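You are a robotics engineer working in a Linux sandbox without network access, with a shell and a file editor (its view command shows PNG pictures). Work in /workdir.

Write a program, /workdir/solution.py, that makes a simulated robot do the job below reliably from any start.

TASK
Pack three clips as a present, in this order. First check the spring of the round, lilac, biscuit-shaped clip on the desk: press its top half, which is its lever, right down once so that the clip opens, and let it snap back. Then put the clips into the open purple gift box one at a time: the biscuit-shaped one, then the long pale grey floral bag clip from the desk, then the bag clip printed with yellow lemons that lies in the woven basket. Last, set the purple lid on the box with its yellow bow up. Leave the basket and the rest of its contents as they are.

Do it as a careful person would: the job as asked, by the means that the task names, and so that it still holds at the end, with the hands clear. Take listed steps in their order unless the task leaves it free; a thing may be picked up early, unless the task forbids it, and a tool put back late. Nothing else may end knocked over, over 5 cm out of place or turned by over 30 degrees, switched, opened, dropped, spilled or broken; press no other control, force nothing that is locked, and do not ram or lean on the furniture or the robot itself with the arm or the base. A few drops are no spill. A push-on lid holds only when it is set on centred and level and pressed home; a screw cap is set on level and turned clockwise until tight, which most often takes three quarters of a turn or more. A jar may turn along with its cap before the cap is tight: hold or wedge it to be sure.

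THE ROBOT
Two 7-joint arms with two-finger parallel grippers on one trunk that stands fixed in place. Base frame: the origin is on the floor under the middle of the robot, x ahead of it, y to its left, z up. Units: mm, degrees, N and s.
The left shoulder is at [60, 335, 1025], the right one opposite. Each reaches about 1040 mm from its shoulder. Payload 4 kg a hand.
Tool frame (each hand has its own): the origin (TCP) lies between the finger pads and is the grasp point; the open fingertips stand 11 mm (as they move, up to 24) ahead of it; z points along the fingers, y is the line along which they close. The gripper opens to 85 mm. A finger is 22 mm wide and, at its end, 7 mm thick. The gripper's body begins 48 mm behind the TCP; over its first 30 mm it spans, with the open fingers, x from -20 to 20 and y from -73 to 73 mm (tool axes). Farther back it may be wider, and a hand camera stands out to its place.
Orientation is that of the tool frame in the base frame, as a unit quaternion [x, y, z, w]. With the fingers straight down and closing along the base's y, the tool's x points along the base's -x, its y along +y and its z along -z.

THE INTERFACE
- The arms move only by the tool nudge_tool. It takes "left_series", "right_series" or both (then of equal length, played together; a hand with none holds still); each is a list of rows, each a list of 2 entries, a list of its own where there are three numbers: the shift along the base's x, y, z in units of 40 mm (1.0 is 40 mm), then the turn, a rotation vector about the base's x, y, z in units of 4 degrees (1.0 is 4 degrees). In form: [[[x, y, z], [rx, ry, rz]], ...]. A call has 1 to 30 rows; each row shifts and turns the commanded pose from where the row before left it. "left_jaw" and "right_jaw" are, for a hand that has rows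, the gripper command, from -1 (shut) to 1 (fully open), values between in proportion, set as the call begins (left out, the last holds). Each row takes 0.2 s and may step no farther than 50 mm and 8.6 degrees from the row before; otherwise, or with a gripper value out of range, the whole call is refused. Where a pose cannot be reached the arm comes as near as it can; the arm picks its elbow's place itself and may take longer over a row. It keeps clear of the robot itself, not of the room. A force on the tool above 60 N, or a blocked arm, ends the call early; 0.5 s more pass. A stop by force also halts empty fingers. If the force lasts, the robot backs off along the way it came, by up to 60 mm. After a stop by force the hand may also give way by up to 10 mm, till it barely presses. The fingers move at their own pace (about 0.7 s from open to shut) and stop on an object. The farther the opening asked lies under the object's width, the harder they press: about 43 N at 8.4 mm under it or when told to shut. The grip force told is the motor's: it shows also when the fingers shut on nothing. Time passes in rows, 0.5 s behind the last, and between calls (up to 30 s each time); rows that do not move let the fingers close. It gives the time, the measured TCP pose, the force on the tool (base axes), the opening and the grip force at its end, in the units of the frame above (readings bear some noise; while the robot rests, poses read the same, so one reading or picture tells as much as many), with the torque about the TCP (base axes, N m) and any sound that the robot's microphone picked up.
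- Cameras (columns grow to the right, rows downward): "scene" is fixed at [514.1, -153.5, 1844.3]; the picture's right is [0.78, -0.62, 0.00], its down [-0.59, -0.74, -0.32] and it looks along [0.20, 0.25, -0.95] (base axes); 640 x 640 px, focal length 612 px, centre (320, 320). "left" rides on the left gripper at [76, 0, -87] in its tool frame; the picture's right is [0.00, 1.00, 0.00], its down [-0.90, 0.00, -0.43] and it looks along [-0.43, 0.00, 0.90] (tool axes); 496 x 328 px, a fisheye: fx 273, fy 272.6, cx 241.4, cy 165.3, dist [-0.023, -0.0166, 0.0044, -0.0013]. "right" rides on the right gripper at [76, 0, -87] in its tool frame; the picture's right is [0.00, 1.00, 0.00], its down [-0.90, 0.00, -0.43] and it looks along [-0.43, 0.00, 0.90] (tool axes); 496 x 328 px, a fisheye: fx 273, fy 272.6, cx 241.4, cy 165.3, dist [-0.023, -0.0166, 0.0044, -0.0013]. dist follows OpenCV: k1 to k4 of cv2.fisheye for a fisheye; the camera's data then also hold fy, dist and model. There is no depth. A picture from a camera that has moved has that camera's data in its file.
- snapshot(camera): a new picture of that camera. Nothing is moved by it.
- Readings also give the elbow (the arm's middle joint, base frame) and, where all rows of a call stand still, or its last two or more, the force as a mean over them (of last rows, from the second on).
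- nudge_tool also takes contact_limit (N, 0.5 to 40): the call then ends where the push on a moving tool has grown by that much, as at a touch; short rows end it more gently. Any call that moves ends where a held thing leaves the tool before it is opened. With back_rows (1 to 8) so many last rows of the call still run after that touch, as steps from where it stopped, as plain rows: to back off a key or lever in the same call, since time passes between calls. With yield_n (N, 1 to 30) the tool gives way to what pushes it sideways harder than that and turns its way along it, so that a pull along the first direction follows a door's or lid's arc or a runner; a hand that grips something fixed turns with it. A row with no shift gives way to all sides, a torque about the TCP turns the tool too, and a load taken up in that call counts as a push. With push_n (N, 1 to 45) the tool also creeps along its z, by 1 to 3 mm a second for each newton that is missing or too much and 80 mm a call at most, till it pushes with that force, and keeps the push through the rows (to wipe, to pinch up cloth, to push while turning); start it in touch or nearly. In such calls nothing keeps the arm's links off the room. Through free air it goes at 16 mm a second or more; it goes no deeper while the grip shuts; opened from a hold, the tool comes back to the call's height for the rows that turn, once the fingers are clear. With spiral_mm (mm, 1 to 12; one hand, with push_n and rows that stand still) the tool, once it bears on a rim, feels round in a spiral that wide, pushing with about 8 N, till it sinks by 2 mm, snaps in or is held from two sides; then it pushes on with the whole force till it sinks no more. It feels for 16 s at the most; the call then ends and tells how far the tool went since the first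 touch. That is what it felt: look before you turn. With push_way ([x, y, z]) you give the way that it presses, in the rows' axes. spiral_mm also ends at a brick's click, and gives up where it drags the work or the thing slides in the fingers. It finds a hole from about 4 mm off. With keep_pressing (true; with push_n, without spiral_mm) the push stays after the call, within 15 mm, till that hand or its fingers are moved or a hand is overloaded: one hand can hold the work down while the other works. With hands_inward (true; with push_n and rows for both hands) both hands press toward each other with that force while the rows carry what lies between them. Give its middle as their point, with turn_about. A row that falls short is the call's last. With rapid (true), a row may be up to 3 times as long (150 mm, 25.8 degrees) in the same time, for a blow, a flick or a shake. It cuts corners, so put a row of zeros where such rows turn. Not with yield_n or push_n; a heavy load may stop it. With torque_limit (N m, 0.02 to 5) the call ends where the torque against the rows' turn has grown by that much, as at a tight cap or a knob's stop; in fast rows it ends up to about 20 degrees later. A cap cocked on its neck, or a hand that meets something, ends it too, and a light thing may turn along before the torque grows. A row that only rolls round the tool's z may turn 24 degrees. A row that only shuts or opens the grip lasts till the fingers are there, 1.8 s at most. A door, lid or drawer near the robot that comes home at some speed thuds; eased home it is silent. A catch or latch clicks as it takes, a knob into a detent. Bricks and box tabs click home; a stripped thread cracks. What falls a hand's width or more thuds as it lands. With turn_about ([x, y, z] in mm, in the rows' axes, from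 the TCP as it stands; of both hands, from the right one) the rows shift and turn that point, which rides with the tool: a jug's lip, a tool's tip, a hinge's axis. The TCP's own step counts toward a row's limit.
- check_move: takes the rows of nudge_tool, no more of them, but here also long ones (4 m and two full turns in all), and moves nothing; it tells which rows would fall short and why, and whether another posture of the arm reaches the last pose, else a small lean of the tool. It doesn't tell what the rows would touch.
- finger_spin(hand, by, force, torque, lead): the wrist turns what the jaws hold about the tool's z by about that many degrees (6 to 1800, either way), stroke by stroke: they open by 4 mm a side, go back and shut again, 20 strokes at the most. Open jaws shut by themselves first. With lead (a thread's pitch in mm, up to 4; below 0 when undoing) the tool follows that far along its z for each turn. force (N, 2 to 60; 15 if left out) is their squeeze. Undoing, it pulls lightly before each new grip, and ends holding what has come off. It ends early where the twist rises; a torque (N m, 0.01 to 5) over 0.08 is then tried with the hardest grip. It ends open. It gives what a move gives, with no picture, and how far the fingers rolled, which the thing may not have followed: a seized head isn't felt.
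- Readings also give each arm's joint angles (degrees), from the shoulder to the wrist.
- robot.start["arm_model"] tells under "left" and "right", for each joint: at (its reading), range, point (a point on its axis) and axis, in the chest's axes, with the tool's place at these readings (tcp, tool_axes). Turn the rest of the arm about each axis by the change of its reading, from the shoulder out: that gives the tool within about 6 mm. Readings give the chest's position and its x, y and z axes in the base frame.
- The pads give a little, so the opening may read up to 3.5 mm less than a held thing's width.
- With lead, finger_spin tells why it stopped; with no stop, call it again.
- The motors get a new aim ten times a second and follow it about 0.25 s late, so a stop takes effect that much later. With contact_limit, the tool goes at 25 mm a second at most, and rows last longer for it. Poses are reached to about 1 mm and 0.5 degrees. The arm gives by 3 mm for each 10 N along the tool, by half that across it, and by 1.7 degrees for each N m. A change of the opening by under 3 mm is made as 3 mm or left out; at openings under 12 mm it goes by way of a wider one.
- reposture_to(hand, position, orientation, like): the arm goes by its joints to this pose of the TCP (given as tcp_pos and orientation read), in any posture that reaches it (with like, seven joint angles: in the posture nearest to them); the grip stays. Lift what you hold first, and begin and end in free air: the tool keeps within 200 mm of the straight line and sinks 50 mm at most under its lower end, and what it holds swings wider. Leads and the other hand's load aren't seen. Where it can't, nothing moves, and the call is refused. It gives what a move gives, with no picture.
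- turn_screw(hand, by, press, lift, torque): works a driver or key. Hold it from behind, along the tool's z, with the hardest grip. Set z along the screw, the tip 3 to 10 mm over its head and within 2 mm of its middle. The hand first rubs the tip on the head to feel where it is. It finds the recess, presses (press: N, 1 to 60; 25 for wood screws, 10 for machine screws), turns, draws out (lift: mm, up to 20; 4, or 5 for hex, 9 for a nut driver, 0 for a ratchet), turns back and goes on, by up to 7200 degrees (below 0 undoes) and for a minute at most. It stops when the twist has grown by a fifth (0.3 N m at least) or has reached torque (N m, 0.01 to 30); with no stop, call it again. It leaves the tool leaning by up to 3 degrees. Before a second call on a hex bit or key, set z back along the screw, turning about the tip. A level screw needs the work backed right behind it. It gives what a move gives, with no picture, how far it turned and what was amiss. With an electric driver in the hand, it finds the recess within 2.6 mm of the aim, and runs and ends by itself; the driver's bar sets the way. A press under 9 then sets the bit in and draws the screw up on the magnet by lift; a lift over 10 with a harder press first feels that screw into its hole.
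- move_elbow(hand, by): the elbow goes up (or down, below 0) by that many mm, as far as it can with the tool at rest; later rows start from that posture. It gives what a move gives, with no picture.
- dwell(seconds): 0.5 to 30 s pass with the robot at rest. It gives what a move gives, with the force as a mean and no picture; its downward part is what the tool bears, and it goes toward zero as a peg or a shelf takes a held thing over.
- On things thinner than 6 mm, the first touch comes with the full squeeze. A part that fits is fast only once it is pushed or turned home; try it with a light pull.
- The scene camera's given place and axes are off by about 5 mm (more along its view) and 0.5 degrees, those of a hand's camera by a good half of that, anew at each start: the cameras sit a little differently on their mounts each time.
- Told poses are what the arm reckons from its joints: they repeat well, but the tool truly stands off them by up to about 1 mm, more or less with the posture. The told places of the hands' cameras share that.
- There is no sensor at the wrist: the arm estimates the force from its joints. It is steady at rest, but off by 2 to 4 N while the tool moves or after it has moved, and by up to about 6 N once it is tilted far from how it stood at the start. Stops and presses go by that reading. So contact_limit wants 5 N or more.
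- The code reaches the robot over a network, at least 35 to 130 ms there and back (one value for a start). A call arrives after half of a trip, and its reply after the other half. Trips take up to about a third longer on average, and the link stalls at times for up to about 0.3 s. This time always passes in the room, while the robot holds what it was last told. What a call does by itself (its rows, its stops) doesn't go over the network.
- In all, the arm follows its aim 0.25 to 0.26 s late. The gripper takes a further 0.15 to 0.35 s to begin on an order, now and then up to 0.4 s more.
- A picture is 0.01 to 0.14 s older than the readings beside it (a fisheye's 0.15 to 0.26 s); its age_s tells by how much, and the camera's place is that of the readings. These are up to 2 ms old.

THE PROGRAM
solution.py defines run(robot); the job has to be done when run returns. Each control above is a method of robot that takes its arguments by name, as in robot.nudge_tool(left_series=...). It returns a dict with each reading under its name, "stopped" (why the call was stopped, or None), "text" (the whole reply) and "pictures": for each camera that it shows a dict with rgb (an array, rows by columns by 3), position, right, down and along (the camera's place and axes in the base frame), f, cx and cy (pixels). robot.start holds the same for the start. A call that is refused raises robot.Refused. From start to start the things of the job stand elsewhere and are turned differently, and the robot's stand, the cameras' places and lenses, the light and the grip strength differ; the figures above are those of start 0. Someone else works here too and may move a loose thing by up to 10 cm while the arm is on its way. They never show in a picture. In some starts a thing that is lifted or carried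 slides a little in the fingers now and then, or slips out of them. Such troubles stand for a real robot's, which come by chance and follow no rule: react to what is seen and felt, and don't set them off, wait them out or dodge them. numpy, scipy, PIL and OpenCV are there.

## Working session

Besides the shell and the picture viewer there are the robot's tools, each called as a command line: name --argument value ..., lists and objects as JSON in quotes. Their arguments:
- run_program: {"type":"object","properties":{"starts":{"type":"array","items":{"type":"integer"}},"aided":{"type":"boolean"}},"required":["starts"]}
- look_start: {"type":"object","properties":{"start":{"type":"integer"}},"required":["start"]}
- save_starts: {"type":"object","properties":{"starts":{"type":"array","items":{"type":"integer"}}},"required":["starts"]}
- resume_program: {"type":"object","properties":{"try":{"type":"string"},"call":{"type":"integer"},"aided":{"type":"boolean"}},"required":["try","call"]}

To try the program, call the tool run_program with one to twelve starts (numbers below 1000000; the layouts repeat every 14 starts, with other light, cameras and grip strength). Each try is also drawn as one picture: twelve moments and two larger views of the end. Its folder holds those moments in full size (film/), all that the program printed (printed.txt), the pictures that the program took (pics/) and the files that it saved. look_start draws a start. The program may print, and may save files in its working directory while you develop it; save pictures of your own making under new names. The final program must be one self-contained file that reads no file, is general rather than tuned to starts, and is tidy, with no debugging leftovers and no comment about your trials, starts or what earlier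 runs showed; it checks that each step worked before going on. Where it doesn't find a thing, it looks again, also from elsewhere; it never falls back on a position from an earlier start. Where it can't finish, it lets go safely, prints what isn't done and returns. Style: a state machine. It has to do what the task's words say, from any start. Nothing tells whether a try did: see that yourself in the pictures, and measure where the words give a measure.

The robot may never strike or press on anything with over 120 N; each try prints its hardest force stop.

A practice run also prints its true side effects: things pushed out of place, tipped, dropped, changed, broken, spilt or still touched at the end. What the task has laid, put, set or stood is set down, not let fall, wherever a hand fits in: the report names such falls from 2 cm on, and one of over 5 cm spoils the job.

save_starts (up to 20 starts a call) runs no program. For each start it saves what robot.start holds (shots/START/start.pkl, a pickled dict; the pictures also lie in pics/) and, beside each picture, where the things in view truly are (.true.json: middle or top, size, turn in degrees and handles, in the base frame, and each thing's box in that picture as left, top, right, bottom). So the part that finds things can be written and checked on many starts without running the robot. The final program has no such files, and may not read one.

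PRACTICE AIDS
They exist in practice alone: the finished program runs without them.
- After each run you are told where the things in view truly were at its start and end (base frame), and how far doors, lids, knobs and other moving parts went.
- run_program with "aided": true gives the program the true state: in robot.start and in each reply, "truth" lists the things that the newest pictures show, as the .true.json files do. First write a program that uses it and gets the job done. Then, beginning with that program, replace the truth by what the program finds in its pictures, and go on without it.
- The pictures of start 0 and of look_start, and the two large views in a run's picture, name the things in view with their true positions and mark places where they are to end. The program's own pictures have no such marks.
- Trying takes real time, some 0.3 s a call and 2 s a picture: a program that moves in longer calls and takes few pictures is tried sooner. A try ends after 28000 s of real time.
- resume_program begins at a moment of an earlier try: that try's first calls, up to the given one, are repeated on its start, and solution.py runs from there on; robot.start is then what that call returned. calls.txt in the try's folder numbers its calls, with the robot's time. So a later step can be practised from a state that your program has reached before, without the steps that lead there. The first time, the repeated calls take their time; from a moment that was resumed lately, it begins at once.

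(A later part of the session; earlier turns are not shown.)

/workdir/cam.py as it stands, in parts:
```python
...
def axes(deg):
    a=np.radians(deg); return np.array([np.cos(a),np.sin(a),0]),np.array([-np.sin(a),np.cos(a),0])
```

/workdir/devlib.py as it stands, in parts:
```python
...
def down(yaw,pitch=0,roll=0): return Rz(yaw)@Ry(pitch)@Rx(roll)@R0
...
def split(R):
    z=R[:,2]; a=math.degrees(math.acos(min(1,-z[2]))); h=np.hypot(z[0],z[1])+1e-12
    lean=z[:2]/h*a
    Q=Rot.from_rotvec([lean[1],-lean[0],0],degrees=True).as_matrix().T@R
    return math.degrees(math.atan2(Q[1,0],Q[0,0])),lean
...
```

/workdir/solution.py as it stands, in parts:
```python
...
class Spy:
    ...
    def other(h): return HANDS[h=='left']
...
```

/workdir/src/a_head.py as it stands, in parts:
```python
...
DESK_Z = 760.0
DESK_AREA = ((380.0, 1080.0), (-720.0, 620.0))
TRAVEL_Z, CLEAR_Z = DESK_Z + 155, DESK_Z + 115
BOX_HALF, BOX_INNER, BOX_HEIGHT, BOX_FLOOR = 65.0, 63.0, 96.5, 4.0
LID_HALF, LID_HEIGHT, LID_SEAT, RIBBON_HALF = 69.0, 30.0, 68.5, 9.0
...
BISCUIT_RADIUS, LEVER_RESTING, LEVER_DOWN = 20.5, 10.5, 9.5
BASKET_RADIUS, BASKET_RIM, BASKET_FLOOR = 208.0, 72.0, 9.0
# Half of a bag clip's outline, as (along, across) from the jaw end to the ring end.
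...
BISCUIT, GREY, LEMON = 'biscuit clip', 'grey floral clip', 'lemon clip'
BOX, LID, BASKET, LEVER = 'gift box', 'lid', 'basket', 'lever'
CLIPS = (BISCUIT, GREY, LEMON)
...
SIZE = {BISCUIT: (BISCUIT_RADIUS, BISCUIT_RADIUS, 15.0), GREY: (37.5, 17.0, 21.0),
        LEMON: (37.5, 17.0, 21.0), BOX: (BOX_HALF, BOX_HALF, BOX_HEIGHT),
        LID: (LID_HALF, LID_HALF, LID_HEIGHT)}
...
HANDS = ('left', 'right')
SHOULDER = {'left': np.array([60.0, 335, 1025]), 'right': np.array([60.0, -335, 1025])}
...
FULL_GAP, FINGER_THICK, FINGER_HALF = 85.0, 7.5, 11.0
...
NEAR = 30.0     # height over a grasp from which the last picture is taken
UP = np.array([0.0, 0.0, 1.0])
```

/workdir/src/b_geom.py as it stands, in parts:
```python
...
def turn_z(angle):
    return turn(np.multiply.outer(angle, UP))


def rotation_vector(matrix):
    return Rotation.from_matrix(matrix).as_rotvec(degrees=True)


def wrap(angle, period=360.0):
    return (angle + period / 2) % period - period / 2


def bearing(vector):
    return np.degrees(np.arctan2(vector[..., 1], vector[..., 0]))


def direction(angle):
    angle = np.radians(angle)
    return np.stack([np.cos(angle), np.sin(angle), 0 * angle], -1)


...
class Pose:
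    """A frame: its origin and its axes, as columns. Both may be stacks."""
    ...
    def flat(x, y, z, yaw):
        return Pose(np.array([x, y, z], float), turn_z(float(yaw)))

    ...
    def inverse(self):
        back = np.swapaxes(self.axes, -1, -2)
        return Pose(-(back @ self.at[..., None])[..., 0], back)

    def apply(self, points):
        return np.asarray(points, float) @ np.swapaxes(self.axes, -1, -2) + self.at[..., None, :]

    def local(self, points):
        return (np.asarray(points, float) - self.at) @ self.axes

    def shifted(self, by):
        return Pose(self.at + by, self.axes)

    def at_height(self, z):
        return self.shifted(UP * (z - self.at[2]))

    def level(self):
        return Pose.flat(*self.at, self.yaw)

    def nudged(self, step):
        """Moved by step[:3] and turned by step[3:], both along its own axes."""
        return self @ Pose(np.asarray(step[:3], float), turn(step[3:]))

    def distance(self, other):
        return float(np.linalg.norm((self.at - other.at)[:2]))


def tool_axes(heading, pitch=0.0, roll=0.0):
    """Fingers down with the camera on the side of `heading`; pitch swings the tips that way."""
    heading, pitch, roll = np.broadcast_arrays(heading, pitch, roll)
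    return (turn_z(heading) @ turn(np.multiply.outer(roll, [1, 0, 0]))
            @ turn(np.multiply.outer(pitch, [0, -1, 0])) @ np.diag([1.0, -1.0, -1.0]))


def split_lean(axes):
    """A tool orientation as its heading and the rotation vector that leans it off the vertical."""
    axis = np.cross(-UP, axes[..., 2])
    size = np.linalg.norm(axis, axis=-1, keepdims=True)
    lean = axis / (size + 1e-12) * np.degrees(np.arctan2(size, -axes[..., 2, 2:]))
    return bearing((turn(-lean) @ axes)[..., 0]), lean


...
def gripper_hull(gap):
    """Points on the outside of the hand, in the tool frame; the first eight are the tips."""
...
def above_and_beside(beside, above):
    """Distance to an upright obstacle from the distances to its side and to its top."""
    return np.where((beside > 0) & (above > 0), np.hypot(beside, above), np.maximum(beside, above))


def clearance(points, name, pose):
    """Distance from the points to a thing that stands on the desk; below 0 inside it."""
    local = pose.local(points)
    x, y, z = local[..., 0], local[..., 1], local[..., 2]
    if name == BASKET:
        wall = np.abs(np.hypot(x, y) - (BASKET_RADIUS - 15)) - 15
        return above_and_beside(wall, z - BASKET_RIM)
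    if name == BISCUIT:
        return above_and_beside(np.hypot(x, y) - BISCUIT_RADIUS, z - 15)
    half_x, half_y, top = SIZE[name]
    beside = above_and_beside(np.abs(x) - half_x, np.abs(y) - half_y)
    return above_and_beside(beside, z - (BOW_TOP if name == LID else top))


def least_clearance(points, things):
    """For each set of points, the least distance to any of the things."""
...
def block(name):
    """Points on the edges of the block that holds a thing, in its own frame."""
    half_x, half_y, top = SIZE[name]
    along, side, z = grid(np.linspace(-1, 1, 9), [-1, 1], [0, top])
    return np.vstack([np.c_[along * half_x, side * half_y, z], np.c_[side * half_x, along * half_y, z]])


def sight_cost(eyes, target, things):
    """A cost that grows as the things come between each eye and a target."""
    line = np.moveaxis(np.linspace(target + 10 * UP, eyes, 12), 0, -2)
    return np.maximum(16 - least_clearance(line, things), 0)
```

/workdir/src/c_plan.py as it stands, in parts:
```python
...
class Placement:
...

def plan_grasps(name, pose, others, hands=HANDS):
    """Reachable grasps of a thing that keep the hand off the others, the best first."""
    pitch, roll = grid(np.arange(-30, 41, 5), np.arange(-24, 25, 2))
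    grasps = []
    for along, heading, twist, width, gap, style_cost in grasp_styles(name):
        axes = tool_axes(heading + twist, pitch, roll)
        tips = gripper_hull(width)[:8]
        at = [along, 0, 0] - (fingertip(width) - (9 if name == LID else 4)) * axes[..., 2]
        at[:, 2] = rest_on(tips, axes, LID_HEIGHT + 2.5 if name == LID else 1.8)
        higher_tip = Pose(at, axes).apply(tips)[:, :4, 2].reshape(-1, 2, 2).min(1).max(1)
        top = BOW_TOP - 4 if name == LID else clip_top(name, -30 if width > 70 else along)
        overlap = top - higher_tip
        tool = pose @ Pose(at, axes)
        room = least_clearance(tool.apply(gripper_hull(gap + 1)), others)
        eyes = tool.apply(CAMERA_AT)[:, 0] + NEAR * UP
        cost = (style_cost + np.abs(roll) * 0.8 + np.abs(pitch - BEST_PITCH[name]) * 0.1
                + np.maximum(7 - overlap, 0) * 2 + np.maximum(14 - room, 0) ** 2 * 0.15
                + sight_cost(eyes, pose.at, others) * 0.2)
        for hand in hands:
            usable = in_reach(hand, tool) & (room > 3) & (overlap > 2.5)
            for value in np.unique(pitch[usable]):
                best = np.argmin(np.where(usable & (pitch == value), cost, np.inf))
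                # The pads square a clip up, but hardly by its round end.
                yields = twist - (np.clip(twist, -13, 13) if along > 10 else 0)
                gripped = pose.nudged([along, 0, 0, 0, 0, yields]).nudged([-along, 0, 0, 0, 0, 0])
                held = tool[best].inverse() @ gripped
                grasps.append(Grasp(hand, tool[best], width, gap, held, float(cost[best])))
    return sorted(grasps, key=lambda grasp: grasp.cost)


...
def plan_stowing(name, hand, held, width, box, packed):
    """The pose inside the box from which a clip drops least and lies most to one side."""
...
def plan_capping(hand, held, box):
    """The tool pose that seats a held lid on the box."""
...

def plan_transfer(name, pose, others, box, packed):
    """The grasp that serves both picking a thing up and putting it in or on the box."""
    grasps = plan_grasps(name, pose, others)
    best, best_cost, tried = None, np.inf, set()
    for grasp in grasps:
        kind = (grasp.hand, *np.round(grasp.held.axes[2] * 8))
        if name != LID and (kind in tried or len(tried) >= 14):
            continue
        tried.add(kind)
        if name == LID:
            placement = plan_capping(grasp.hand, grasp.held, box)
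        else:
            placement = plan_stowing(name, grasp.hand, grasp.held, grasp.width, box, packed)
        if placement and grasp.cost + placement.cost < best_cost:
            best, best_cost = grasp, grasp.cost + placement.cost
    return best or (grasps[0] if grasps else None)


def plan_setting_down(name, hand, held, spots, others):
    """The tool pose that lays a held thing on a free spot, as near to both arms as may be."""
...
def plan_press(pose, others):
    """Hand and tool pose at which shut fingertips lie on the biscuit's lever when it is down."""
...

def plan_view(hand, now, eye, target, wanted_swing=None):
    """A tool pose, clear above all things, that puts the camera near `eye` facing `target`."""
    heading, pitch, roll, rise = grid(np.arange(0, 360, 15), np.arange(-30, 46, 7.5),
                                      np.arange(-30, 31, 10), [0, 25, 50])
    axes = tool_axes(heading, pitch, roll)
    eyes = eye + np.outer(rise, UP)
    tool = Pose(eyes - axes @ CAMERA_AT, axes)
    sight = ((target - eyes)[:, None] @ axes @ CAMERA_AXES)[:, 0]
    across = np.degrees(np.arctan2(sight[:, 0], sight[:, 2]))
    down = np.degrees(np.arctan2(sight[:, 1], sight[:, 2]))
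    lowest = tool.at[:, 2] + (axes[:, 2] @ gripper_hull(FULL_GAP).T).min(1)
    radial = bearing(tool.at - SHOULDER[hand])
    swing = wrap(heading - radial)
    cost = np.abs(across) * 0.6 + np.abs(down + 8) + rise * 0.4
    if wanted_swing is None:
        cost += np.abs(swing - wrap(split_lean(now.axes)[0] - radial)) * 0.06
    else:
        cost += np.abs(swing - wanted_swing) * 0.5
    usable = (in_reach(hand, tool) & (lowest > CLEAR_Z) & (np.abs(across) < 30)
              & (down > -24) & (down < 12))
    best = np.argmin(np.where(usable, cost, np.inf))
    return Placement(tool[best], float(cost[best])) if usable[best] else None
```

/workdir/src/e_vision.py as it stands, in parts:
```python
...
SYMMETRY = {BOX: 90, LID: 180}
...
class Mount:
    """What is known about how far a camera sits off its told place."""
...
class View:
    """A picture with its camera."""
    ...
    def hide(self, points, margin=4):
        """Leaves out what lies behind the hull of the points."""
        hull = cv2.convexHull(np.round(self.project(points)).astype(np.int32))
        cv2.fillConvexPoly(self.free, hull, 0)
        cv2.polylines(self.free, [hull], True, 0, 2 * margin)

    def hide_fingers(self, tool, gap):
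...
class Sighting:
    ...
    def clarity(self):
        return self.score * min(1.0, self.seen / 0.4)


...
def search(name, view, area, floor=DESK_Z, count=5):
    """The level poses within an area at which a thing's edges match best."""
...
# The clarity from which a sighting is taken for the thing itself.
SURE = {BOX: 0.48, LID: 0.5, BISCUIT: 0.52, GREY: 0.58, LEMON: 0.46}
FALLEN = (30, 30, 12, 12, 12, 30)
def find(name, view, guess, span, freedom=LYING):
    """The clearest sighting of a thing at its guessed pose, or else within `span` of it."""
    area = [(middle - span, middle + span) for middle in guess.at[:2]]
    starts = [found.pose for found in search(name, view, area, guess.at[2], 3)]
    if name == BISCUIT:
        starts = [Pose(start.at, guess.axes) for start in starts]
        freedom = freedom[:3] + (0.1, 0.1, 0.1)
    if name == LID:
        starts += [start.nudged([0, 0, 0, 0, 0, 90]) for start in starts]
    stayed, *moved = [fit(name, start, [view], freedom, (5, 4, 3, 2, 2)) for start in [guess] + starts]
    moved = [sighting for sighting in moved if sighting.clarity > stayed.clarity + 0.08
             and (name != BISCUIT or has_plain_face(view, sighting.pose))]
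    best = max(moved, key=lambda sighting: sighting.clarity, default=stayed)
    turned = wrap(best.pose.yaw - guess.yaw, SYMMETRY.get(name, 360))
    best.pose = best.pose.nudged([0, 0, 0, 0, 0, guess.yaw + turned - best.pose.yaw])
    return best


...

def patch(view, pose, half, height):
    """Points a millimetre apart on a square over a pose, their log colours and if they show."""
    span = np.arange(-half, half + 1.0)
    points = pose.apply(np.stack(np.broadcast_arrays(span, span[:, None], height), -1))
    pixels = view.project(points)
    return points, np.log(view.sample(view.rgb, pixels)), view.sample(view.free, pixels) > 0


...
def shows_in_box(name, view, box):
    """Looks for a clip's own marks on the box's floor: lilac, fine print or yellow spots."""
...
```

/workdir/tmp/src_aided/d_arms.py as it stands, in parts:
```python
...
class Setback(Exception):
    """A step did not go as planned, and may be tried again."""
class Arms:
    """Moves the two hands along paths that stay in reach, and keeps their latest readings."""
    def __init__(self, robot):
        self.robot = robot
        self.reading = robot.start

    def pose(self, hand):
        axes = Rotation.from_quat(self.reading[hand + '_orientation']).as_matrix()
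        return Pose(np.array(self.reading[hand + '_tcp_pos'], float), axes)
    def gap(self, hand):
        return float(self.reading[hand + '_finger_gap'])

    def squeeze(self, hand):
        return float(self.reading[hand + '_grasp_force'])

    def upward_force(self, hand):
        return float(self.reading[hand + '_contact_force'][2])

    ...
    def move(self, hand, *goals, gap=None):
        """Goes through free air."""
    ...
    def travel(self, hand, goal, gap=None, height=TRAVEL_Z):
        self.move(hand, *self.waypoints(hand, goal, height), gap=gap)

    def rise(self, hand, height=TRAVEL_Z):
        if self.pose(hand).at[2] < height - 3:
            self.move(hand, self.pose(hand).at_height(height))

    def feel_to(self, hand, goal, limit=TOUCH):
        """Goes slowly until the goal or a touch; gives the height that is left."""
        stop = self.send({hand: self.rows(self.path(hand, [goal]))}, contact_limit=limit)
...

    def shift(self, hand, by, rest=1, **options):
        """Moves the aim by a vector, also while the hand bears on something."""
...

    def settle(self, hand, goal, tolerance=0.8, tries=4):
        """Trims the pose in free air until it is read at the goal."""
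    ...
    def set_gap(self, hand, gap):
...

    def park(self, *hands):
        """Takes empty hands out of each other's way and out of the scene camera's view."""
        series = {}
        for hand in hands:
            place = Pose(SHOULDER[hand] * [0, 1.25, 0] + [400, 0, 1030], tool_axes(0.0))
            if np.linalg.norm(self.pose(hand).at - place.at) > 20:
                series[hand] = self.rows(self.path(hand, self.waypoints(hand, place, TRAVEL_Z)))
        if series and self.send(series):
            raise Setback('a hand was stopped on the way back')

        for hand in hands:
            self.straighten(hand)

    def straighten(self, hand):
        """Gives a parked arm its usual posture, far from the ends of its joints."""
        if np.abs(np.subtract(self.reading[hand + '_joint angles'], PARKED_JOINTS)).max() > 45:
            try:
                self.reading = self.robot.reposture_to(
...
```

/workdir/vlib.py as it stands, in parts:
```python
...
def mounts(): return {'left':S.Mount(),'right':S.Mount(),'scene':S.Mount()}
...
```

View /workdir/tmp/fp.png

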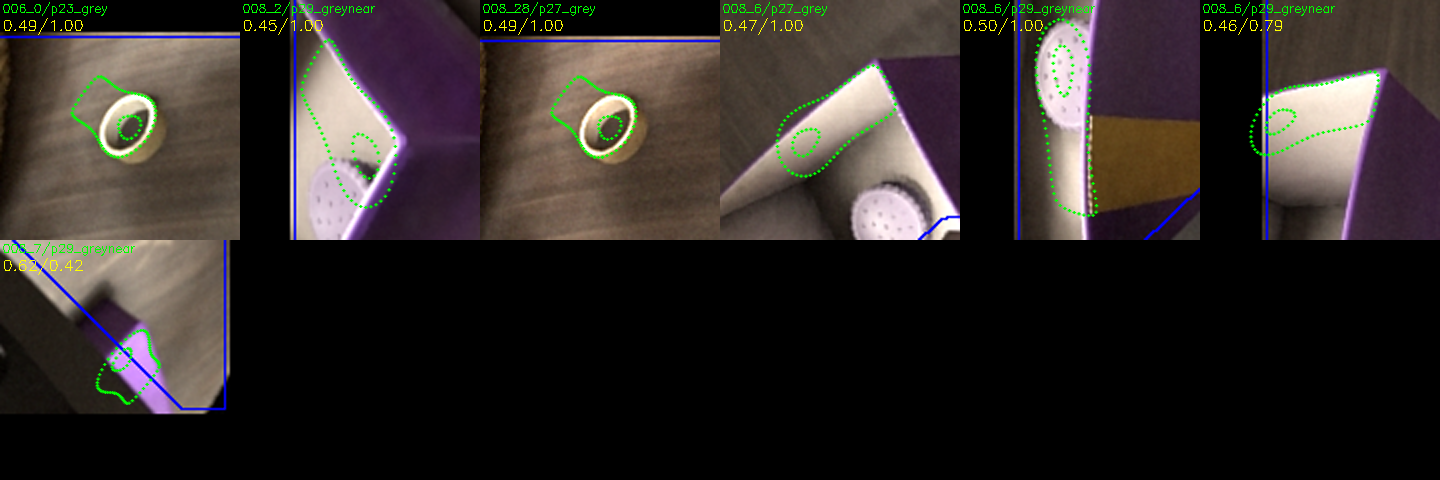

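```bash
cd /workdir; python - <<'E'
p='src/a_head.py'; s=open(p).read()
s=s.replace("DESK_AREA = ((380.0, 1080.0), (-720.0, 620.0))","DESK_AREA = ((380.0, 1040.0), (-660.0, 480.0))")
s=s.replace("TRAVEL_Z, CLEAR_Z = DESK_Z + 155, DESK_Z + 115","CLEAR_Z, TRAVEL_Z, LID_TRAVEL_Z = DESK_Z + 115, DESK_Z + 155, DESK_Z + 190")
s=s.replace("BASKET_RADIUS, BASKET_RIM, BASKET_FLOOR = 208.0, 72.0, 9.0","BASKET_RADIUS, BASKET_RIM, BASKET_FLOOR, NOTEBOOK_TOP = 208.0, 72.0, 9.0, 230.0")
open(p,'w').write(s)

p='src/b_geom.py'; s=open(p).read()
s=s.replace("""        wall = np.abs(np.hypot(x, y) - (BASKET_RADIUS - 15)) - 15
        return above_and_beside(wall, z - BASKET_RIM)
""","""        outside = np.hypot(x, y) - BASKET_RADIUS
        wall = above_and_beside(np.abs(outside + 15) - 15, z - BASKET_RIM)
        notebooks_in_far_half = above_and_beside(np.maximum(outside, 10 - x), z - NOTEBOOK_TOP)
        return np.minimum(wall, notebooks_in_far_half)
""")
open(p,'w').write(s)

p='src/c_plan.py'; s=open(p).read()
s=s.replace('''def plan_transfer(name, pose, others, box, packed):
    """The grasp that serves both picking a thing up and putting it in or on the box."""
    grasps = plan_grasps(name, pose, others)
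''','''def alike(one, other):
    return (np.linalg.norm(one.at - other.at) < 10
            and np.linalg.norm(rotation_vector(one.axes @ other.axes.T)) < 14)


def plan_transfer(name, pose, others, box, packed, failed):
    """The grasp that serves both picking a thing up and putting it in or on the box."""
    grasps = plan_grasps(name, pose, others)
    grasps = [grasp for grasp in grasps
              if not any(alike(grasp.tool, tool) for tool in failed)] or grasps
''')
s=s.replace("def plan_grasps(name, pose, others, hands=HANDS):","def plan_grasps(name, pose, others):").replace("for hand in hands:\n            usable","for hand in HANDS:\n            usable")
s=s.replace("def plan_view(hand, now, eye, target, wanted_swing=None):","def plan_view(hand, now, eye, target, things, wanted_swing):")
s=s.replace("""    best = np.argmin(np.where(usable, cost, np.inf))
    return Placement(tool[best], float(cost[best])) if usable[best] else None
""","""    usable[usable] = least_clearance(tool[usable].apply(gripper_hull(FULL_GAP)), things) > 15
    best = np.argmin(np.where(usable, cost, np.inf))
    return tool[best] if usable[best] else None
""")
open(p,'w').write(s)

p='src/d_arms.py'; s=open(p).read()
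s=s.replace("""        self.reading = robot.start

""","""        self.reading = robot.start
        self.working = HANDS[0]

""",1)
s=s.replace("""    def squeeze(self, hand):
        return float(self.reading[hand + '_grasp_force'])
""","""    def squeezes(self, hand):
        return self.reading[hand + '_grasp_force'] > 5

    def heard_something(self):
        return 'heard:' in self.reading['text']
""")
s=s.replace("""            raise Setback('a hand was stopped on the way back')

        for hand in hands:
            self.straighten(hand)
""","""            raise Setback('a hand was stopped on the way back')
        for hand in hands:
            self.straighten(hand)

    def call(self, hand):
        \"\"\"Gives the desk to one hand.\"\"\"
        self.park(*(other for other in HANDS if other != hand))
        self.working = hand
""")
s=s.replace("""    def park(self, *hands):""","""    def let_go(self, hand):
        \"\"\"Opens just enough to be free of a thing, and rises clear of it.\"\"\"
        self.set_gap(hand, self.gap(hand) + 9)
        self.move(hand, self.pose(hand).shifted(UP * NEAR))
        self.rise(hand)

    def park(self, *hands):""")
open(p,'w').write(s)

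p='src/e_vision.py'; s=open(p).read()
s=s.replace("min(1.0, self.seen / 0.4)","min(1.0, self.seen / 0.6)")
s=s.replace("SURE = {BOX: 0.48, LID: 0.5, BISCUIT: 0.52, GREY: 0.58, LEMON: 0.46}","SURE = {BOX: 0.48, LID: 0.48, BISCUIT: 0.55, GREY: 0.58, LEMON: 0.45}")
open(p,'w').write(s)
E
cat > src/f_eyes.py <<'E'


# ---------------------------------------------------------------- finding things

VIEW_HEIGHT = {BOX: 280.0, LID: 270.0, BISCUIT: 240.0, GREY: 240.0, LEMON: 240.0}
SWEEP = [(x, y) for x in (520, 780) for y in (-480, -240, 0, 240)]
STRAY = 130.0   # how far from its last known place a thing is looked for in a picture


class Eyes:
    """Takes the pictures, and keeps the latest known pose of each thing outside the box."""

    def __init__(self, robot, arms):
        self.robot, self.arms = robot, arms
        self.mounts = {camera: Mount() for camera in HANDS + ('scene',)}
        self.known = {}

    def others(self, name):
        return {other: pose for other, pose in self.known.items() if other != name}

    def within(self, name, pose, margin=0.0):
        """Whether a pose is over the basket, the box or the lid."""
        if name not in self.known:
            return False
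        x, y, _ = self.known[name].local(pose.at)
        if name == BASKET:
            return math.hypot(x, y) < BASKET_RADIUS + margin
        return max(abs(x), abs(y)) < SIZE[name][0] + margin

    def grounded(self, name, pose):
        """The level pose on whatever lies under it."""
        z = DESK_Z
        if name in CLIPS and self.within(BASKET, pose):
            z += BASKET_FLOOR
        elif name in CLIPS and self.within(LID, pose):
            z += LID_HEIGHT
        elif name == LID and self.within(BOX, pose, LID_HALF):
            z += LID_SEAT
        return pose.level().at_height(z)

    def snap(self, camera, name=None):
        """A picture without the fingers and, when it is of a clip, without the box."""
        view = View(self.robot.snapshot(camera=camera)['pictures'][camera], self.mounts[camera])
        if camera in HANDS:
            view.hide_fingers(self.arms.pose(camera), self.arms.gap(camera))
        if name in CLIPS and self.within(BOX, self.known[name], 150):
            view.hide(self.known[BOX].apply(block(BOX)))
        return view

    def look(self, hand, eye, target, name=None, swing=None):
        """A picture of a place from an empty hand, or None if the hand cannot take it."""
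        tool = plan_view(hand, self.arms.pose(hand), eye, target, self.known, swing)
        if tool is None:
            return None
        self.arms.call(hand)
        self.arms.travel(hand, tool, gap=FULL_GAP)
        return self.snap(hand, name)

    def look_down(self, name, pose, first_hand=None):
        """A picture from straight above, by the given hand or else by the nearer."""
        def effort(hand):
            return (np.linalg.norm(pose.at - SHOULDER[hand]) - 120 * (hand == self.arms.working)
                    - 1000 * (hand == first_hand))

        for hand in sorted(HANDS, key=effort):
            view = self.look(hand, pose.at + UP * VIEW_HEIGHT[name], pose.at, name)
            if view:
                return view
        return None

    def candidates(self, name, view):
        """Where the scene camera may have a thing, the likeliest first."""
        ranked = []
        for found in search(name, view, DESK_AREA):
            sighting = fit(name, found.pose, [view], reaches=(3, 2, 2))
            misplaced = name not in (BASKET, LEMON) and self.within(BASKET, found.pose)
            rank = found.score + sighting.score * sighting.seen - misplaced
            ranked.append((rank, self.grounded(name, sighting.pose)))
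        return [pose for _, pose in sorted(ranked, key=lambda entry: -entry[0])]

    def survey(self):
        self.arms.park(*HANDS)
        view = self.snap('scene')
        for name in (BASKET, LID, BOX) + CLIPS:
            for pose in self.candidates(name, view)[:1]:
                self.known[name] = pose

    def guesses(self, name):
        """Places to look for a thing: where it was, where the scene camera has it, everywhere."""
        if name in self.known:
            yield self.grounded(name, self.known[name])
        self.arms.park(*HANDS)
        yield from self.candidates(name, self.snap('scene'))[:3]
        for x, y in SWEEP:
            yield self.grounded(name, Pose.flat(x, y, DESK_Z, 0))

    def recognise(self, name, view, guess):
        """The pose of a thing near a guess, or None; a lid by the box may lie on it or lean."""
        if name == LID and self.within(BOX, guess, STRAY):
            sighting = max((find(LID, view, guess.at_height(DESK_Z + height), STRAY, FALLEN)
                            for height in (0, LID_SEAT / 2, LID_SEAT, BOX_HEIGHT)),
                           key=lambda sighting: sighting.clarity)
            if sighting.pose.at[2] < DESK_Z + 10 and sighting.pose.tilt < 4:
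                sighting = fit(LID, sighting.pose.level().at_height(DESK_Z), [view])
            return sighting.pose if sighting.clarity >= SURE[LID] else None
        sighting = find(name, view, guess, STRAY)
        return self.grounded(name, sighting.pose) if sighting.clarity >= SURE[name] else None

    def locate(self, name, first_hand=None):
        """Measures a thing from straight above; gives that picture, or None if it is nowhere."""
        for guess in self.guesses(name):
            for _ in range(3):
                self.known[name] = guess
                view = self.look_down(name, guess, first_hand)
                pose = view and self.recognise(name, view, guess)
                if not pose:
                    break
                if pose.distance(guess) < 30 and (name == LID or pose.at[2] == guess.at[2]):
                    self.known[name] = pose
                    return view
                guess = self.grounded(name, pose)
        self.known.pop(name, None)
        return None

    def confirm(self, name, view):
        """Trims a thing's known pose by a closer picture; it is a setback if it has left."""
        pose = self.known[name]
        sighting = find(name, view, pose, STRAY)
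        if sighting.pose.distance(pose) > 6 and sighting.clarity >= SURE[name] - 0.1:
            self.known[name] = sighting.pose
            raise Setback(f'the {name} has been moved')
        if sighting.seen > 0.3 and sighting.score < 0.3:
            raise Setback(f'the {name} is no longer where it was')
        if sighting.seen > 0.3 and sighting.score > 0.45 and sighting.pose.distance(pose) <= 6:
            self.known[name] = sighting.pose
        return self.known[name]

    def calibrate(self, hand):
        """Learns how a hand's camera sits from three pictures of the box's rim."""
        views = []
        for swing, height in ((-80, 190), (0, 150), (80, 190)):
            rim = self.known[BOX].at + UP * BOX_HEIGHT
            view = self.look(hand, rim + UP * height, rim, swing=swing)
            if view:
                views.append(view)
                pose = self.recognise(BOX, view, self.known[BOX])
                if not pose or pose.distance(self.known[BOX]) > 12:
                    raise Setback(f'the {BOX} has been moved')
        if views:
            box = fit(BOX, self.known[BOX], views, reaches=(12, 9, 6, 4, 3, 2, 2, 2), calibrate=True)
            if any(fit(BOX, box.pose, [view]).pose.distance(box.pose) > 2.5 for view in views):
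                self.mounts[hand] = Mount()
                raise Setback(f'the pictures of the {BOX} disagree')
            self.known[BOX] = box.pose

    def find_lever(self):
        """Turns the biscuit clip's pose to its lever's raised end; tells whether that shows."""
        hand, biscuit, views = self.arms.working, self.known[BISCUIT], []
        outward = bearing(biscuit.at - SHOULDER[hand])
        for side in (-45, 45, 125, -125, 0, 180):
            eye = biscuit.at + UP * 185 + 140 * direction(outward + side)
            if sight_cost(eye, biscuit.at, self.others(BISCUIT)) > 0:
                continue
            view = self.look(hand, eye, biscuit.at + UP * LEVER_RESTING, BISCUIT)
            if not view:
                continue
            self.confirm(BISCUIT, view)
            views.append(view)
            disc, tail = lever_of(views, biscuit)
            self.known[BISCUIT] = Pose.flat(*biscuit.at, tail)
            if len(views) > 1 and disc.score > 0.6 and disc.pose.tilt > 3.5:
                return True
        return False

    def snap_past(self, hand, name, held):
        """A picture without the thing in the hand."""
        view = self.snap(hand)
        view.hide((self.arms.pose(hand) @ held).apply(block(name)))
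        return view

    def box_has_stayed(self, views, tolerance):
        """Looks for the box past a held thing, and follows it if it has been moved."""
        before = self.known[BOX]
        rough = max((find(BOX, view, before, STRAY) for view in views),
                    key=lambda sighting: sighting.clarity)
        sighting = fit(BOX, rough.pose, views)
        if sighting.score < 0.42 or sighting.seen < 0.2:
            return False
        stayed = (sighting.pose.distance(before) < tolerance
                  and abs(wrap(sighting.pose.yaw - before.yaw)) < tolerance * 0.6)
        if not stayed:
            self.known[BOX] = sighting.pose
        return stayed
E
cat > src/g_job.py <<'E'


# ---------------------------------------------------------------- the job

class State(Enum):
    SURVEY = auto()
    CALIBRATE = auto()
    FIND = auto()
    PRESS = auto()
    PICK = auto()
    STOW = auto()
    CAP = auto()
    CHECK = auto()
    SET_DOWN = auto()
    RECOVER = auto()
    RETREAT = auto()
    END = auto()


STEPS = {LEVER: f"press the {BISCUIT}'s lever", **{clip: f'put the {clip} in the box' for clip in CLIPS},
         LID: 'set the lid on the box'}
MOST_SETBACKS = 10      # in one step
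HARDEST_PRESS = 42.0
# Offsets in the box's frame at which a lid that catches on the rim is tried.
LID_PROBES = [(0, 0), (0, 0), (0, -2.5), (0, 2.5), (2.5, 0), (-2.5, 0), (2.5, -2.5), (-2.5, 2.5),
              (-2.5, -2.5), (2.5, 2.5)]


class Job:
    """The state machine: each state is a method that returns the next state."""

    def __init__(self, robot):
        self.robot = robot
        self.arms = Arms(robot)
        self.eyes = Eyes(robot, self.arms)
        self.known = self.eyes.known
        self.todo = list(STEPS)
        self.uncalibrated = list(reversed(HANDS))
        self.packed = {}        # the clips in the box, in the box's frame
        self.vacated = []       # places on the desk that things were taken from
        self.turned = None      # the biscuit clip's pose when its lever was last measured
        self.grasp = None       # while a thing is held
        self.left_hand_at = None    # the thing's pose when it was let go or lost
        self.failed_grasps = []
        self.setbacks = self.setbacks_holding = 0

    def run(self):
        state = State.SURVEY
        while state is not State.END:
            try:
                state = getattr(self, state.name.lower())()
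            except (Setback, self.robot.Refused) as setback:
                print(f'Setback in {state.name}: {setback}')
                self.setbacks += 1
                if state is State.RETREAT:
                    break
                state = State.RECOVER if self.setbacks <= MOST_SETBACKS else State.RETREAT
        for step in self.todo:
            print(f'Not done: {STEPS[step]}')

    @property
    def thing(self):
        return BISCUIT if self.todo[0] == LEVER else self.todo[0]

    @property
    def carry_height(self):
        return LID_TRAVEL_Z if self.thing == LID else TRAVEL_Z

    def packed_poses(self):
        return {name: self.known[BOX] @ pose for name, pose in self.packed.items()}

    def step_done(self):
        print(f'Done: {STEPS[self.todo.pop(0)]}')
        self.left_hand_at, self.failed_grasps, self.setbacks = None, [], 0
        return State.FIND if self.todo else State.RETREAT

    def locate(self, name, first_hand=None):
        view = self.eyes.locate(name, first_hand)
        if not view:
            raise Setback(f'the {name} is nowhere to be seen')
        return view

    def descend(self, hand, goal, slack=3.0):
        left, stop = self.arms.feel_to(hand, goal)
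        if self.grasp:
            self.require_hold()
        if left > slack:
            raise Setback(f'the {hand} hand met something {left:.0f} mm early: {stop}')

    def require_hold(self):
        if not self.arms.squeezes(self.grasp.hand):
            raise Setback(f'the {self.thing} has slipped out')

    def note_release(self):
        pose = self.arms.pose(self.grasp.hand) @ self.grasp.held
        self.left_hand_at = self.known[self.thing] = pose
        self.grasp = None

    def release(self):
        hand = self.grasp.hand
        self.note_release()
        self.arms.let_go(hand)

    def survey(self):
        self.eyes.survey()
        return State.CALIBRATE

    def calibrate(self):
        self.locate(BOX, self.uncalibrated[0])
        while self.uncalibrated:
            self.eyes.calibrate(self.uncalibrated[0])
            self.uncalibrated.pop(0)
        return State.FIND

    def find(self):
        name = self.thing
        if BOX not in self.known:
            self.locate(BOX)
        view = self.eyes.locate(name)
        if not view:
            if name in CLIPS and self.left_hand_at and self.eyes.within(BOX, self.left_hand_at):
                return self.clip_is_packed(self.left_hand_at)
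            raise Setback(f'the {name} is nowhere to be seen')
        if name == LID and self.lid_is_on():
            return self.step_done()
        if name == LID and not self.eyes.within(BOX, self.known[LID], LID_HALF):
            self.locate(BOX, self.arms.working)
        if name in CLIPS and self.eyes.within(BASKET, self.known[name]):
            self.known[BASKET] = fit(BASKET, self.known[BASKET], [view], (10, 10, 0.3, 0.1, 0.1, 0.1),
                                     (20, 14, 9, 6, 4, 4)).pose
        if name == BISCUIT:
            if self.turned and self.turned.distance(self.known[BISCUIT]) < 4:
                self.known[BISCUIT] = Pose(self.known[BISCUIT].at, self.turned.axes)
            elif self.eyes.find_lever():
                self.turned = self.known[BISCUIT]
            elif self.todo[0] == LEVER:
                raise Setback("the lever's raised end does not show")
        return State.PRESS if self.todo[0] == LEVER else State.PICK

    def press(self):
        biscuit = self.known[BISCUIT]
        plan = plan_press(biscuit, self.eyes.others(BISCUIT))
        if not plan:
            raise Setback('the lever is out of reach')
        hand, tool = plan
        on_lever = biscuit.inverse() @ tool
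        self.arms.call(hand)
        self.arms.travel(hand, tool.at_height(TRAVEL_Z), gap=0)
        tool = self.eyes.confirm(BISCUIT, self.eyes.snap(hand, BISCUIT)) @ on_lever
        self.descend(hand, tool.shifted(UP * 14))
        self.arms.settle(hand, tool.shifted(UP * 14))
        before = self.eyes.snap(hand, BISCUIT)
        biscuit = self.eyes.confirm(BISCUIT, before)
        height, heard = self.push_down(hand, tool)
        after = self.eyes.snap(hand, BISCUIT)
        self.arms.shift(hand, UP * 40)
        self.arms.rise(hand)
        if abs(height) > 3:
            raise Setback(f"the fingers ended {height:+.1f} mm from the lever's lowest place")
        if not heard and lever_stayed_up(before, after, biscuit):
            self.turned = None
            raise Setback('the clip did not open')
        return self.step_done()

    def push_down(self, hand, tool):
        """Presses until the lever is on its stop; gives the height there and if it was heard."""
        rest, height, heard = self.arms.upward_force(hand), np.inf, False
        for step in [16] + [3] * 8:
            self.arms.shift(hand, -UP * step, rest=2)
            heard |= self.arms.heard_something()
            before, height = height, self.arms.pose(hand).at[2] - tool.at[2]
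            on_stop = before - height < 0.7 and height < 1.5
            if on_stop or height < -4 or self.arms.upward_force(hand) - rest > HARDEST_PRESS:
                break
        return height, heard

    def pick(self):
        name, pose = self.thing, self.known[self.thing]
        grasp = plan_transfer(name, pose, self.eyes.others(name), self.known[BOX],
                              self.packed_poses(), self.failed_grasps)
        if not grasp:
            raise Setback(f'no hand can take the {name}')
        hand, on_thing = grasp.hand, pose.inverse() @ grasp.tool
        hover = max(TRAVEL_Z, grasp.tool.at[2] + 2 * NEAR)
        self.arms.call(hand)
        self.arms.travel(hand, grasp.tool.at_height(hover), gap=grasp.gap, height=hover)
        tool = self.eyes.confirm(name, self.eyes.snap(hand, name)) @ on_thing
        self.failed_grasps.append(tool)
        self.descend(hand, tool.shifted(UP * NEAR))
        tool = self.eyes.confirm(name, self.eyes.snap(hand, name)) @ on_thing
        self.arms.settle(hand, tool.shifted(UP * NEAR))
        self.descend(hand, tool, slack=20 if self.left_hand_at else 5)
        self.arms.set_gap(hand, grasp.width - 8)
        if not self.arms.squeezes(hand) or abs(self.arms.gap(hand) - grasp.width) > 7:
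            raise Setback(f'the fingers did not close on the {name}')
        self.failed_grasps.pop()
        self.grasp, self.left_hand_at, self.setbacks_holding = replace(grasp, tool=tool), None, 0
        if pose.at[2] < DESK_Z + 2:
            self.vacated.append(pose)
        del self.known[name]
        self.arms.move(hand, tool.shifted(UP * NEAR))
        self.arms.rise(hand, self.carry_height)
        self.require_hold()
        return State.CAP if name == LID else State.STOW

    def stow(self):
        name, hand, held = self.thing, self.grasp.hand, self.grasp.held
        placement = plan_stowing(name, hand, held, self.grasp.width, self.known[BOX],
                                 self.packed_poses())
        if not placement:
            return State.SET_DOWN
        self.arms.travel(hand, placement.tool.at_height(TRAVEL_Z + 10))
        if not self.eyes.box_has_stayed([self.eyes.snap_past(hand, name, held)], 4):
            self.arms.rise(hand, TRAVEL_Z + 100)
            self.eyes.box_has_stayed([self.eyes.snap_past(hand, name, held)], 4)
            raise Setback(f'the {BOX} is not where it was')
        self.descend(hand, placement.tool, slack=25)
        if not self.eyes.box_has_stayed([self.eyes.snap_past(hand, name, held)], 15):
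            raise Setback(f'the {BOX} is not round the hand')
        self.release()
        return State.CHECK

    def cap(self):
        hand, box = self.grasp.hand, self.known[BOX]
        placement = plan_capping(hand, self.grasp.held, box)
        if not placement:
            return State.SET_DOWN
        if not self.eyes.box_has_stayed(self.views_past_lid(placement.tool), 4):
            raise Setback(f'the {BOX} is not where it was')
        over = UP * (LID_HEIGHT + 6)
        self.arms.travel(hand, placement.tool.shifted(over), height=LID_TRAVEL_Z)
        self.arms.settle(hand, placement.tool.shifted(over), 0.5)
        tool = self.arms.pose(hand)
        lid = fit(LID, tool @ self.grasp.held, [self.eyes.snap(hand)], (6, 6, 4, 5, 5, 6),
                  (20, 14, 9, 6, 4, 3, 2, 2))
        if lid.score > 0.4:
            self.grasp.held = tool.inverse() @ lid.pose
        probe = LID_PROBES[self.setbacks % len(LID_PROBES)]
        seated = turned_like(box, lid.pose, 90).nudged([0, 0, LID_SEAT, 0, 0, 0])
        tool = seated.shifted(box.axes[:, :2] @ probe) @ self.grasp.held.inverse()
        self.arms.move(hand, tool.shifted(over))
        self.arms.settle(hand, tool.shifted(over), 0.5)
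        left, touched = self.arms.feel_to(hand, tool.shifted(-UP * 6), 10)
        self.require_hold()
        if left > 13 or not touched:
            raise Setback('the lid caught on the rim' if touched else 'the lid met no box')
        self.release()
        return State.CHECK

    def views_past_lid(self, tool):
        """Pictures of the box from both sides, since the lid hides what lies under the hand."""
        hand, views = self.grasp.hand, []
        side = 200 * tool.axes[:, 1] * np.sign(tool.axes[:, 1] @ (self.arms.pose(hand).at - tool.at))
        for goal in (tool.shifted(side), tool.shifted(-side)):
            goal = goal.at_height(LID_TRAVEL_Z + 25)
            if least_clearance((goal @ self.grasp.held).apply(block(LID)), self.known) > 20:
                self.arms.travel(hand, goal, height=LID_TRAVEL_Z)
                views.append(self.eyes.snap_past(hand, LID, self.grasp.held))
        return views

    def check(self):
        """Sees whether a thing that has left the hand is in its place."""
        name, guess = self.thing, self.left_hand_at
        if name == LID:
            return State.FIND
        self.known.pop(name, None)
        view = self.locate(BOX, self.arms.working)
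        box = self.known[BOX]
        if self.eyes.within(BOX, guess, STRAY) and shows_in_box(name, view, box):
            lying = guess.level().at_height(box.at[2] + BOX_FLOOR + 4)
            sighting = find(name, view, lying, 70, (30, 30, 4, 8, 8, 30))
            clear = sighting.clarity > 0.42 and self.eyes.within(BOX, sighting.pose)
            return self.clip_is_packed(sighting.pose if clear else guess)
        self.known[name] = guess
        return State.FIND

    def clip_is_packed(self, pose):
        box = self.known[BOX]
        height = np.clip(pose.at[2] - box.at[2] - 4, BOX_FLOOR, BOX_FLOOR + 6 * len(self.packed))
        self.packed[self.thing] = box.inverse() @ pose.level().at_height(box.at[2] + height)
        return self.step_done()

    def lid_is_on(self):
        lid, box = self.known[LID], self.known[BOX]
        return (lid.distance(box) < 8 and abs(lid.at[2] - box.at[2] - LID_SEAT) < 8 and lid.tilt < 4
                and abs(wrap(lid.yaw - box.yaw, 90)) < 5)

    def set_down(self):
        """Lays the held thing on the desk, to be taken anew by either hand."""
        hand = self.grasp.hand
        spots = self.vacated[-1:] if self.thing == LID else self.vacated
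        placement = plan_setting_down(self.thing, hand, self.grasp.held, spots, self.known)
        tool = placement.tool if placement else self.grasp.tool
        self.arms.travel(hand, tool.shifted(UP * 2 * NEAR), height=self.carry_height)
        self.arms.feel_to(hand, tool)
        self.release()
        return State.CHECK

    def recover(self):
        hand = self.arms.working
        if self.grasp and self.arms.squeezes(hand):
            self.arms.rise(hand, self.carry_height)
            self.setbacks_holding += 1
            if self.thing == LID:
                return State.CAP
            return State.STOW if self.setbacks_holding < 4 else State.SET_DOWN
        if self.grasp:
            self.note_release()
        if self.arms.pose(hand).at[2] < TRAVEL_Z - 3 or self.arms.squeezes(hand):
            self.arms.let_go(hand)
        if self.uncalibrated:
            return State.CALIBRATE if self.known else State.SURVEY
        return State.CHECK if self.left_hand_at else State.FIND

    def retreat(self):
        if self.grasp and self.arms.squeezes(self.grasp.hand):
            self.set_down()
        elif self.todo:
            self.arms.let_go(self.arms.working)
        self.arms.park(*HANDS)
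        return State.END


def run(robot):
    Job(robot).run()
E
python - <<'E'
p='/workdir/src/e_vision.py'; s=open(p).read()
s=s.replace("""    turned = wrap(best.pose.yaw - guess.yaw, SYMMETRY.get(name, 360))
    best.pose = best.pose.nudged([0, 0, 0, 0, 0, guess.yaw + turned - best.pose.yaw])
    return best
""","""    return replace(best, pose=turned_like(best.pose, guess, SYMMETRY.get(name, 360)))
""")
s=s.replace('''def patch(view''','''def lever_stayed_up(before, after, biscuit):
    """Whether two pictures show clearly that the lever's raised end has not come down."""
    discs = [lever_of([view], biscuit)[0] for view in (before, after)]
    slopes = [-math.degrees(disc.pose.axes[:, 2] @ biscuit.axes[:, 0]) for disc in discs]
    return min(disc.clarity for disc in discs) > 0.4 and slopes[0] - slopes[1] < 3


def patch(view''')
open(p,'w').write(s)
p='/workdir/src/b_geom.py'; s=open(p).read()
s=s.replace('''def tool_axes(''','''def turned_like(pose, model, symmetry):
    """Of the poses that look the same, the one that is turned most like a model."""
    return pose.nudged([0, 0, 0, 0, 0, symmetry * round((model.yaw - pose.yaw) / symmetry)])


def tool_axes(''')
open(p,'w').write(s)
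E
cat > dev_spy.py <<'E'


import pickle as _pk, traceback as _tb
class Spy:
    def __init__(s,robot):
        s.r=robot; s.start=robot.start; s.Refused=robot.Refused; s.log=[robot.start]; s.n=0; s.f=open('replay.pkl','wb'); s.keep('start',robot.start)
    def keep(s,k,rep):
        _pk.dump((k,{a:b for a,b in rep.items()}),s.f); s.f.flush(); return rep
    def nudge_tool(s,**kw):
        rep=s.keep('nudge_tool',s.r.nudge_tool(**kw))
        for h in HANDS:
            if h+'_series' in kw:
                extra=[x for x in rep['text'].split('\n') if not x.startswith(('left_','right_','chest','clock')) and 'joints allow' not in x]
                hd,l=split_lean(Rotation.from_quat(rep[h+'_orientation']).as_matrix())
                print(f"    {rep['clock']} {h[0]} n{len(kw[h+'_series'])} {rep[h+'_tcp_pos']} h{hd:.0f} l{np.linalg.norm(l):.0f} F{rep[h+'_contact_force']} g{rep[h+'_finger_gap']}/{rep[h+'_grasp_force']} q{np.round(rep[h+'_joint angles']).astype(int).tolist()[3:]}",'CL' if 'contact_limit' in kw else '',extra or '')
        return rep
    def reposture_to(s,**kw):
        print('    REPOSTURE'); return s.keep('reposture_to',s.r.reposture_to(**kw))
    def snapshot(s,camera):
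        s.n+=1; print('    snap',s.n,camera); return s.keep('snapshot',s.r.snapshot(camera=camera))
def _p(p): return '(%.1f %.1f %.1f y%.1f t%.1f)'%(*p.at,p.yaw,p.tilt)
def _wrap():
    g=globals()
    f0=g['find']
    def find(name,view,guess,span,*a):
        s=f0(name,view,guess,span,*a); print('      find',name,_p(s.pose),'d%.1f %.2f/%.2f'%(s.pose.distance(guess),s.score,s.seen)); return s
    g['find']=find
    f1=g['lever_of']
    def lever_of(v,b):
        d,t=f1(v,b); print('      lever',len(v),'tail %.0f tilt %.1f %.2f/%.2f'%(t,d.pose.tilt,d.score,d.seen)); return d,t
    g['lever_of']=lever_of
    f2=g['fit']
    def fit(name,pose,views,*a,**k):
        s=f2(name,pose,views,*a,**k)
        import sys
        who=sys._getframe(1).f_code.co_name
        if who in('cap','calibrate','box_has_stayed','recognise') or name==BASKET and who=='find': print('      fit',who,name,_p(s.pose),'d%.1f %.2f/%.2f'%(s.pose.distance(pose),s.score,s.seen))
        return s
    g['fit']=fit
    f3=g['plan_transfer']
    def plan_transfer(name,pose,*a):
        r=f3(name,pose,*a)
        if r:
            hd,l=split_lean(r.tool.axes); print('      grasp',r.hand,r.tool.at.round(1),'rel',round(wrap(hd-pose.yaw)),'lean',(turn_z(-hd)@l).round(),'gap',r.gap,'cost',round(r.cost,1))
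        return r
    g['plan_transfer']=plan_transfer
    for st in State:
        n=st.name.lower()
        if hasattr(Job,n):
            def mk(m,n):
                def w(self):
                    print(n.upper(),self.todo[:1]); r=m(self)
                    if n=='survey': print({k:_p(v) for k,v in self.known.items()})
                    return r
                return w
            setattr(Job,n,mk(getattr(Job,n),n))
_wrap()
def run(robot):
    import io,sys,contextlib
    buf=io.StringIO()
    try:
        with contextlib.redirect_stdout(buf): Job(Spy(robot)).run()
    except Exception: buf.write('CRASH '+_tb.format_exc())
    open('log.txt','w').write(buf.getvalue())
    print('\n'.join(l[:150] for l in buf.getvalue().split('\n') if l.startswith(('Setback','Not done','CRASH'))), 'steps done:',buf.getvalue().count('Done:'))
E
cat > mk.sh <<'E'
#!/bin/bash
# mk.sh [pure]
if [ "$1" = pure ]; then cat src/*.py > solution.py; else cat src/*.py dev_spy.py > solution.py; fi
python -c "import ast;ast.parse(open('solution.py').read())"; wc -l solution.py
E
./mk.sh; python -c "import solution"; python -m pyflakes solution.py 2>&1 | head
```

```text
1585 solution.py
python3.13: No module named pyflakes
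```

```bash
cd /workdir; python - <<'E'
p='src/g_job.py'; s=open(p).read()
s=s.replace("MOST_SETBACKS = 10 ","MOST_SETBACKS = 14 ")
s=s.replace("self.setbacks = self.setbacks_holding = 0","self.setbacks = self.setbacks_holding = self.catches = 0")
s=s.replace("probe = LID_PROBES[self.setbacks % len(LID_PROBES)]","probe = LID_PROBES[self.catches % len(LID_PROBES)]")
s=s.replace("""        if not self.eyes.box_has_stayed(self.views_past_lid(placement.tool), 4):
""","""        if not self.eyes.box_has_stayed(self.views_past_lid(placement.tool), 4):
            self.catches = 0
""")
s=s.replace("""        if left > 13 or not touched:
""","""        if left > 13 or not touched:
            self.catches += 1
""")
open(p,'w').write(s)
E
./mk.sh
```

```text
1587 solution.py
```

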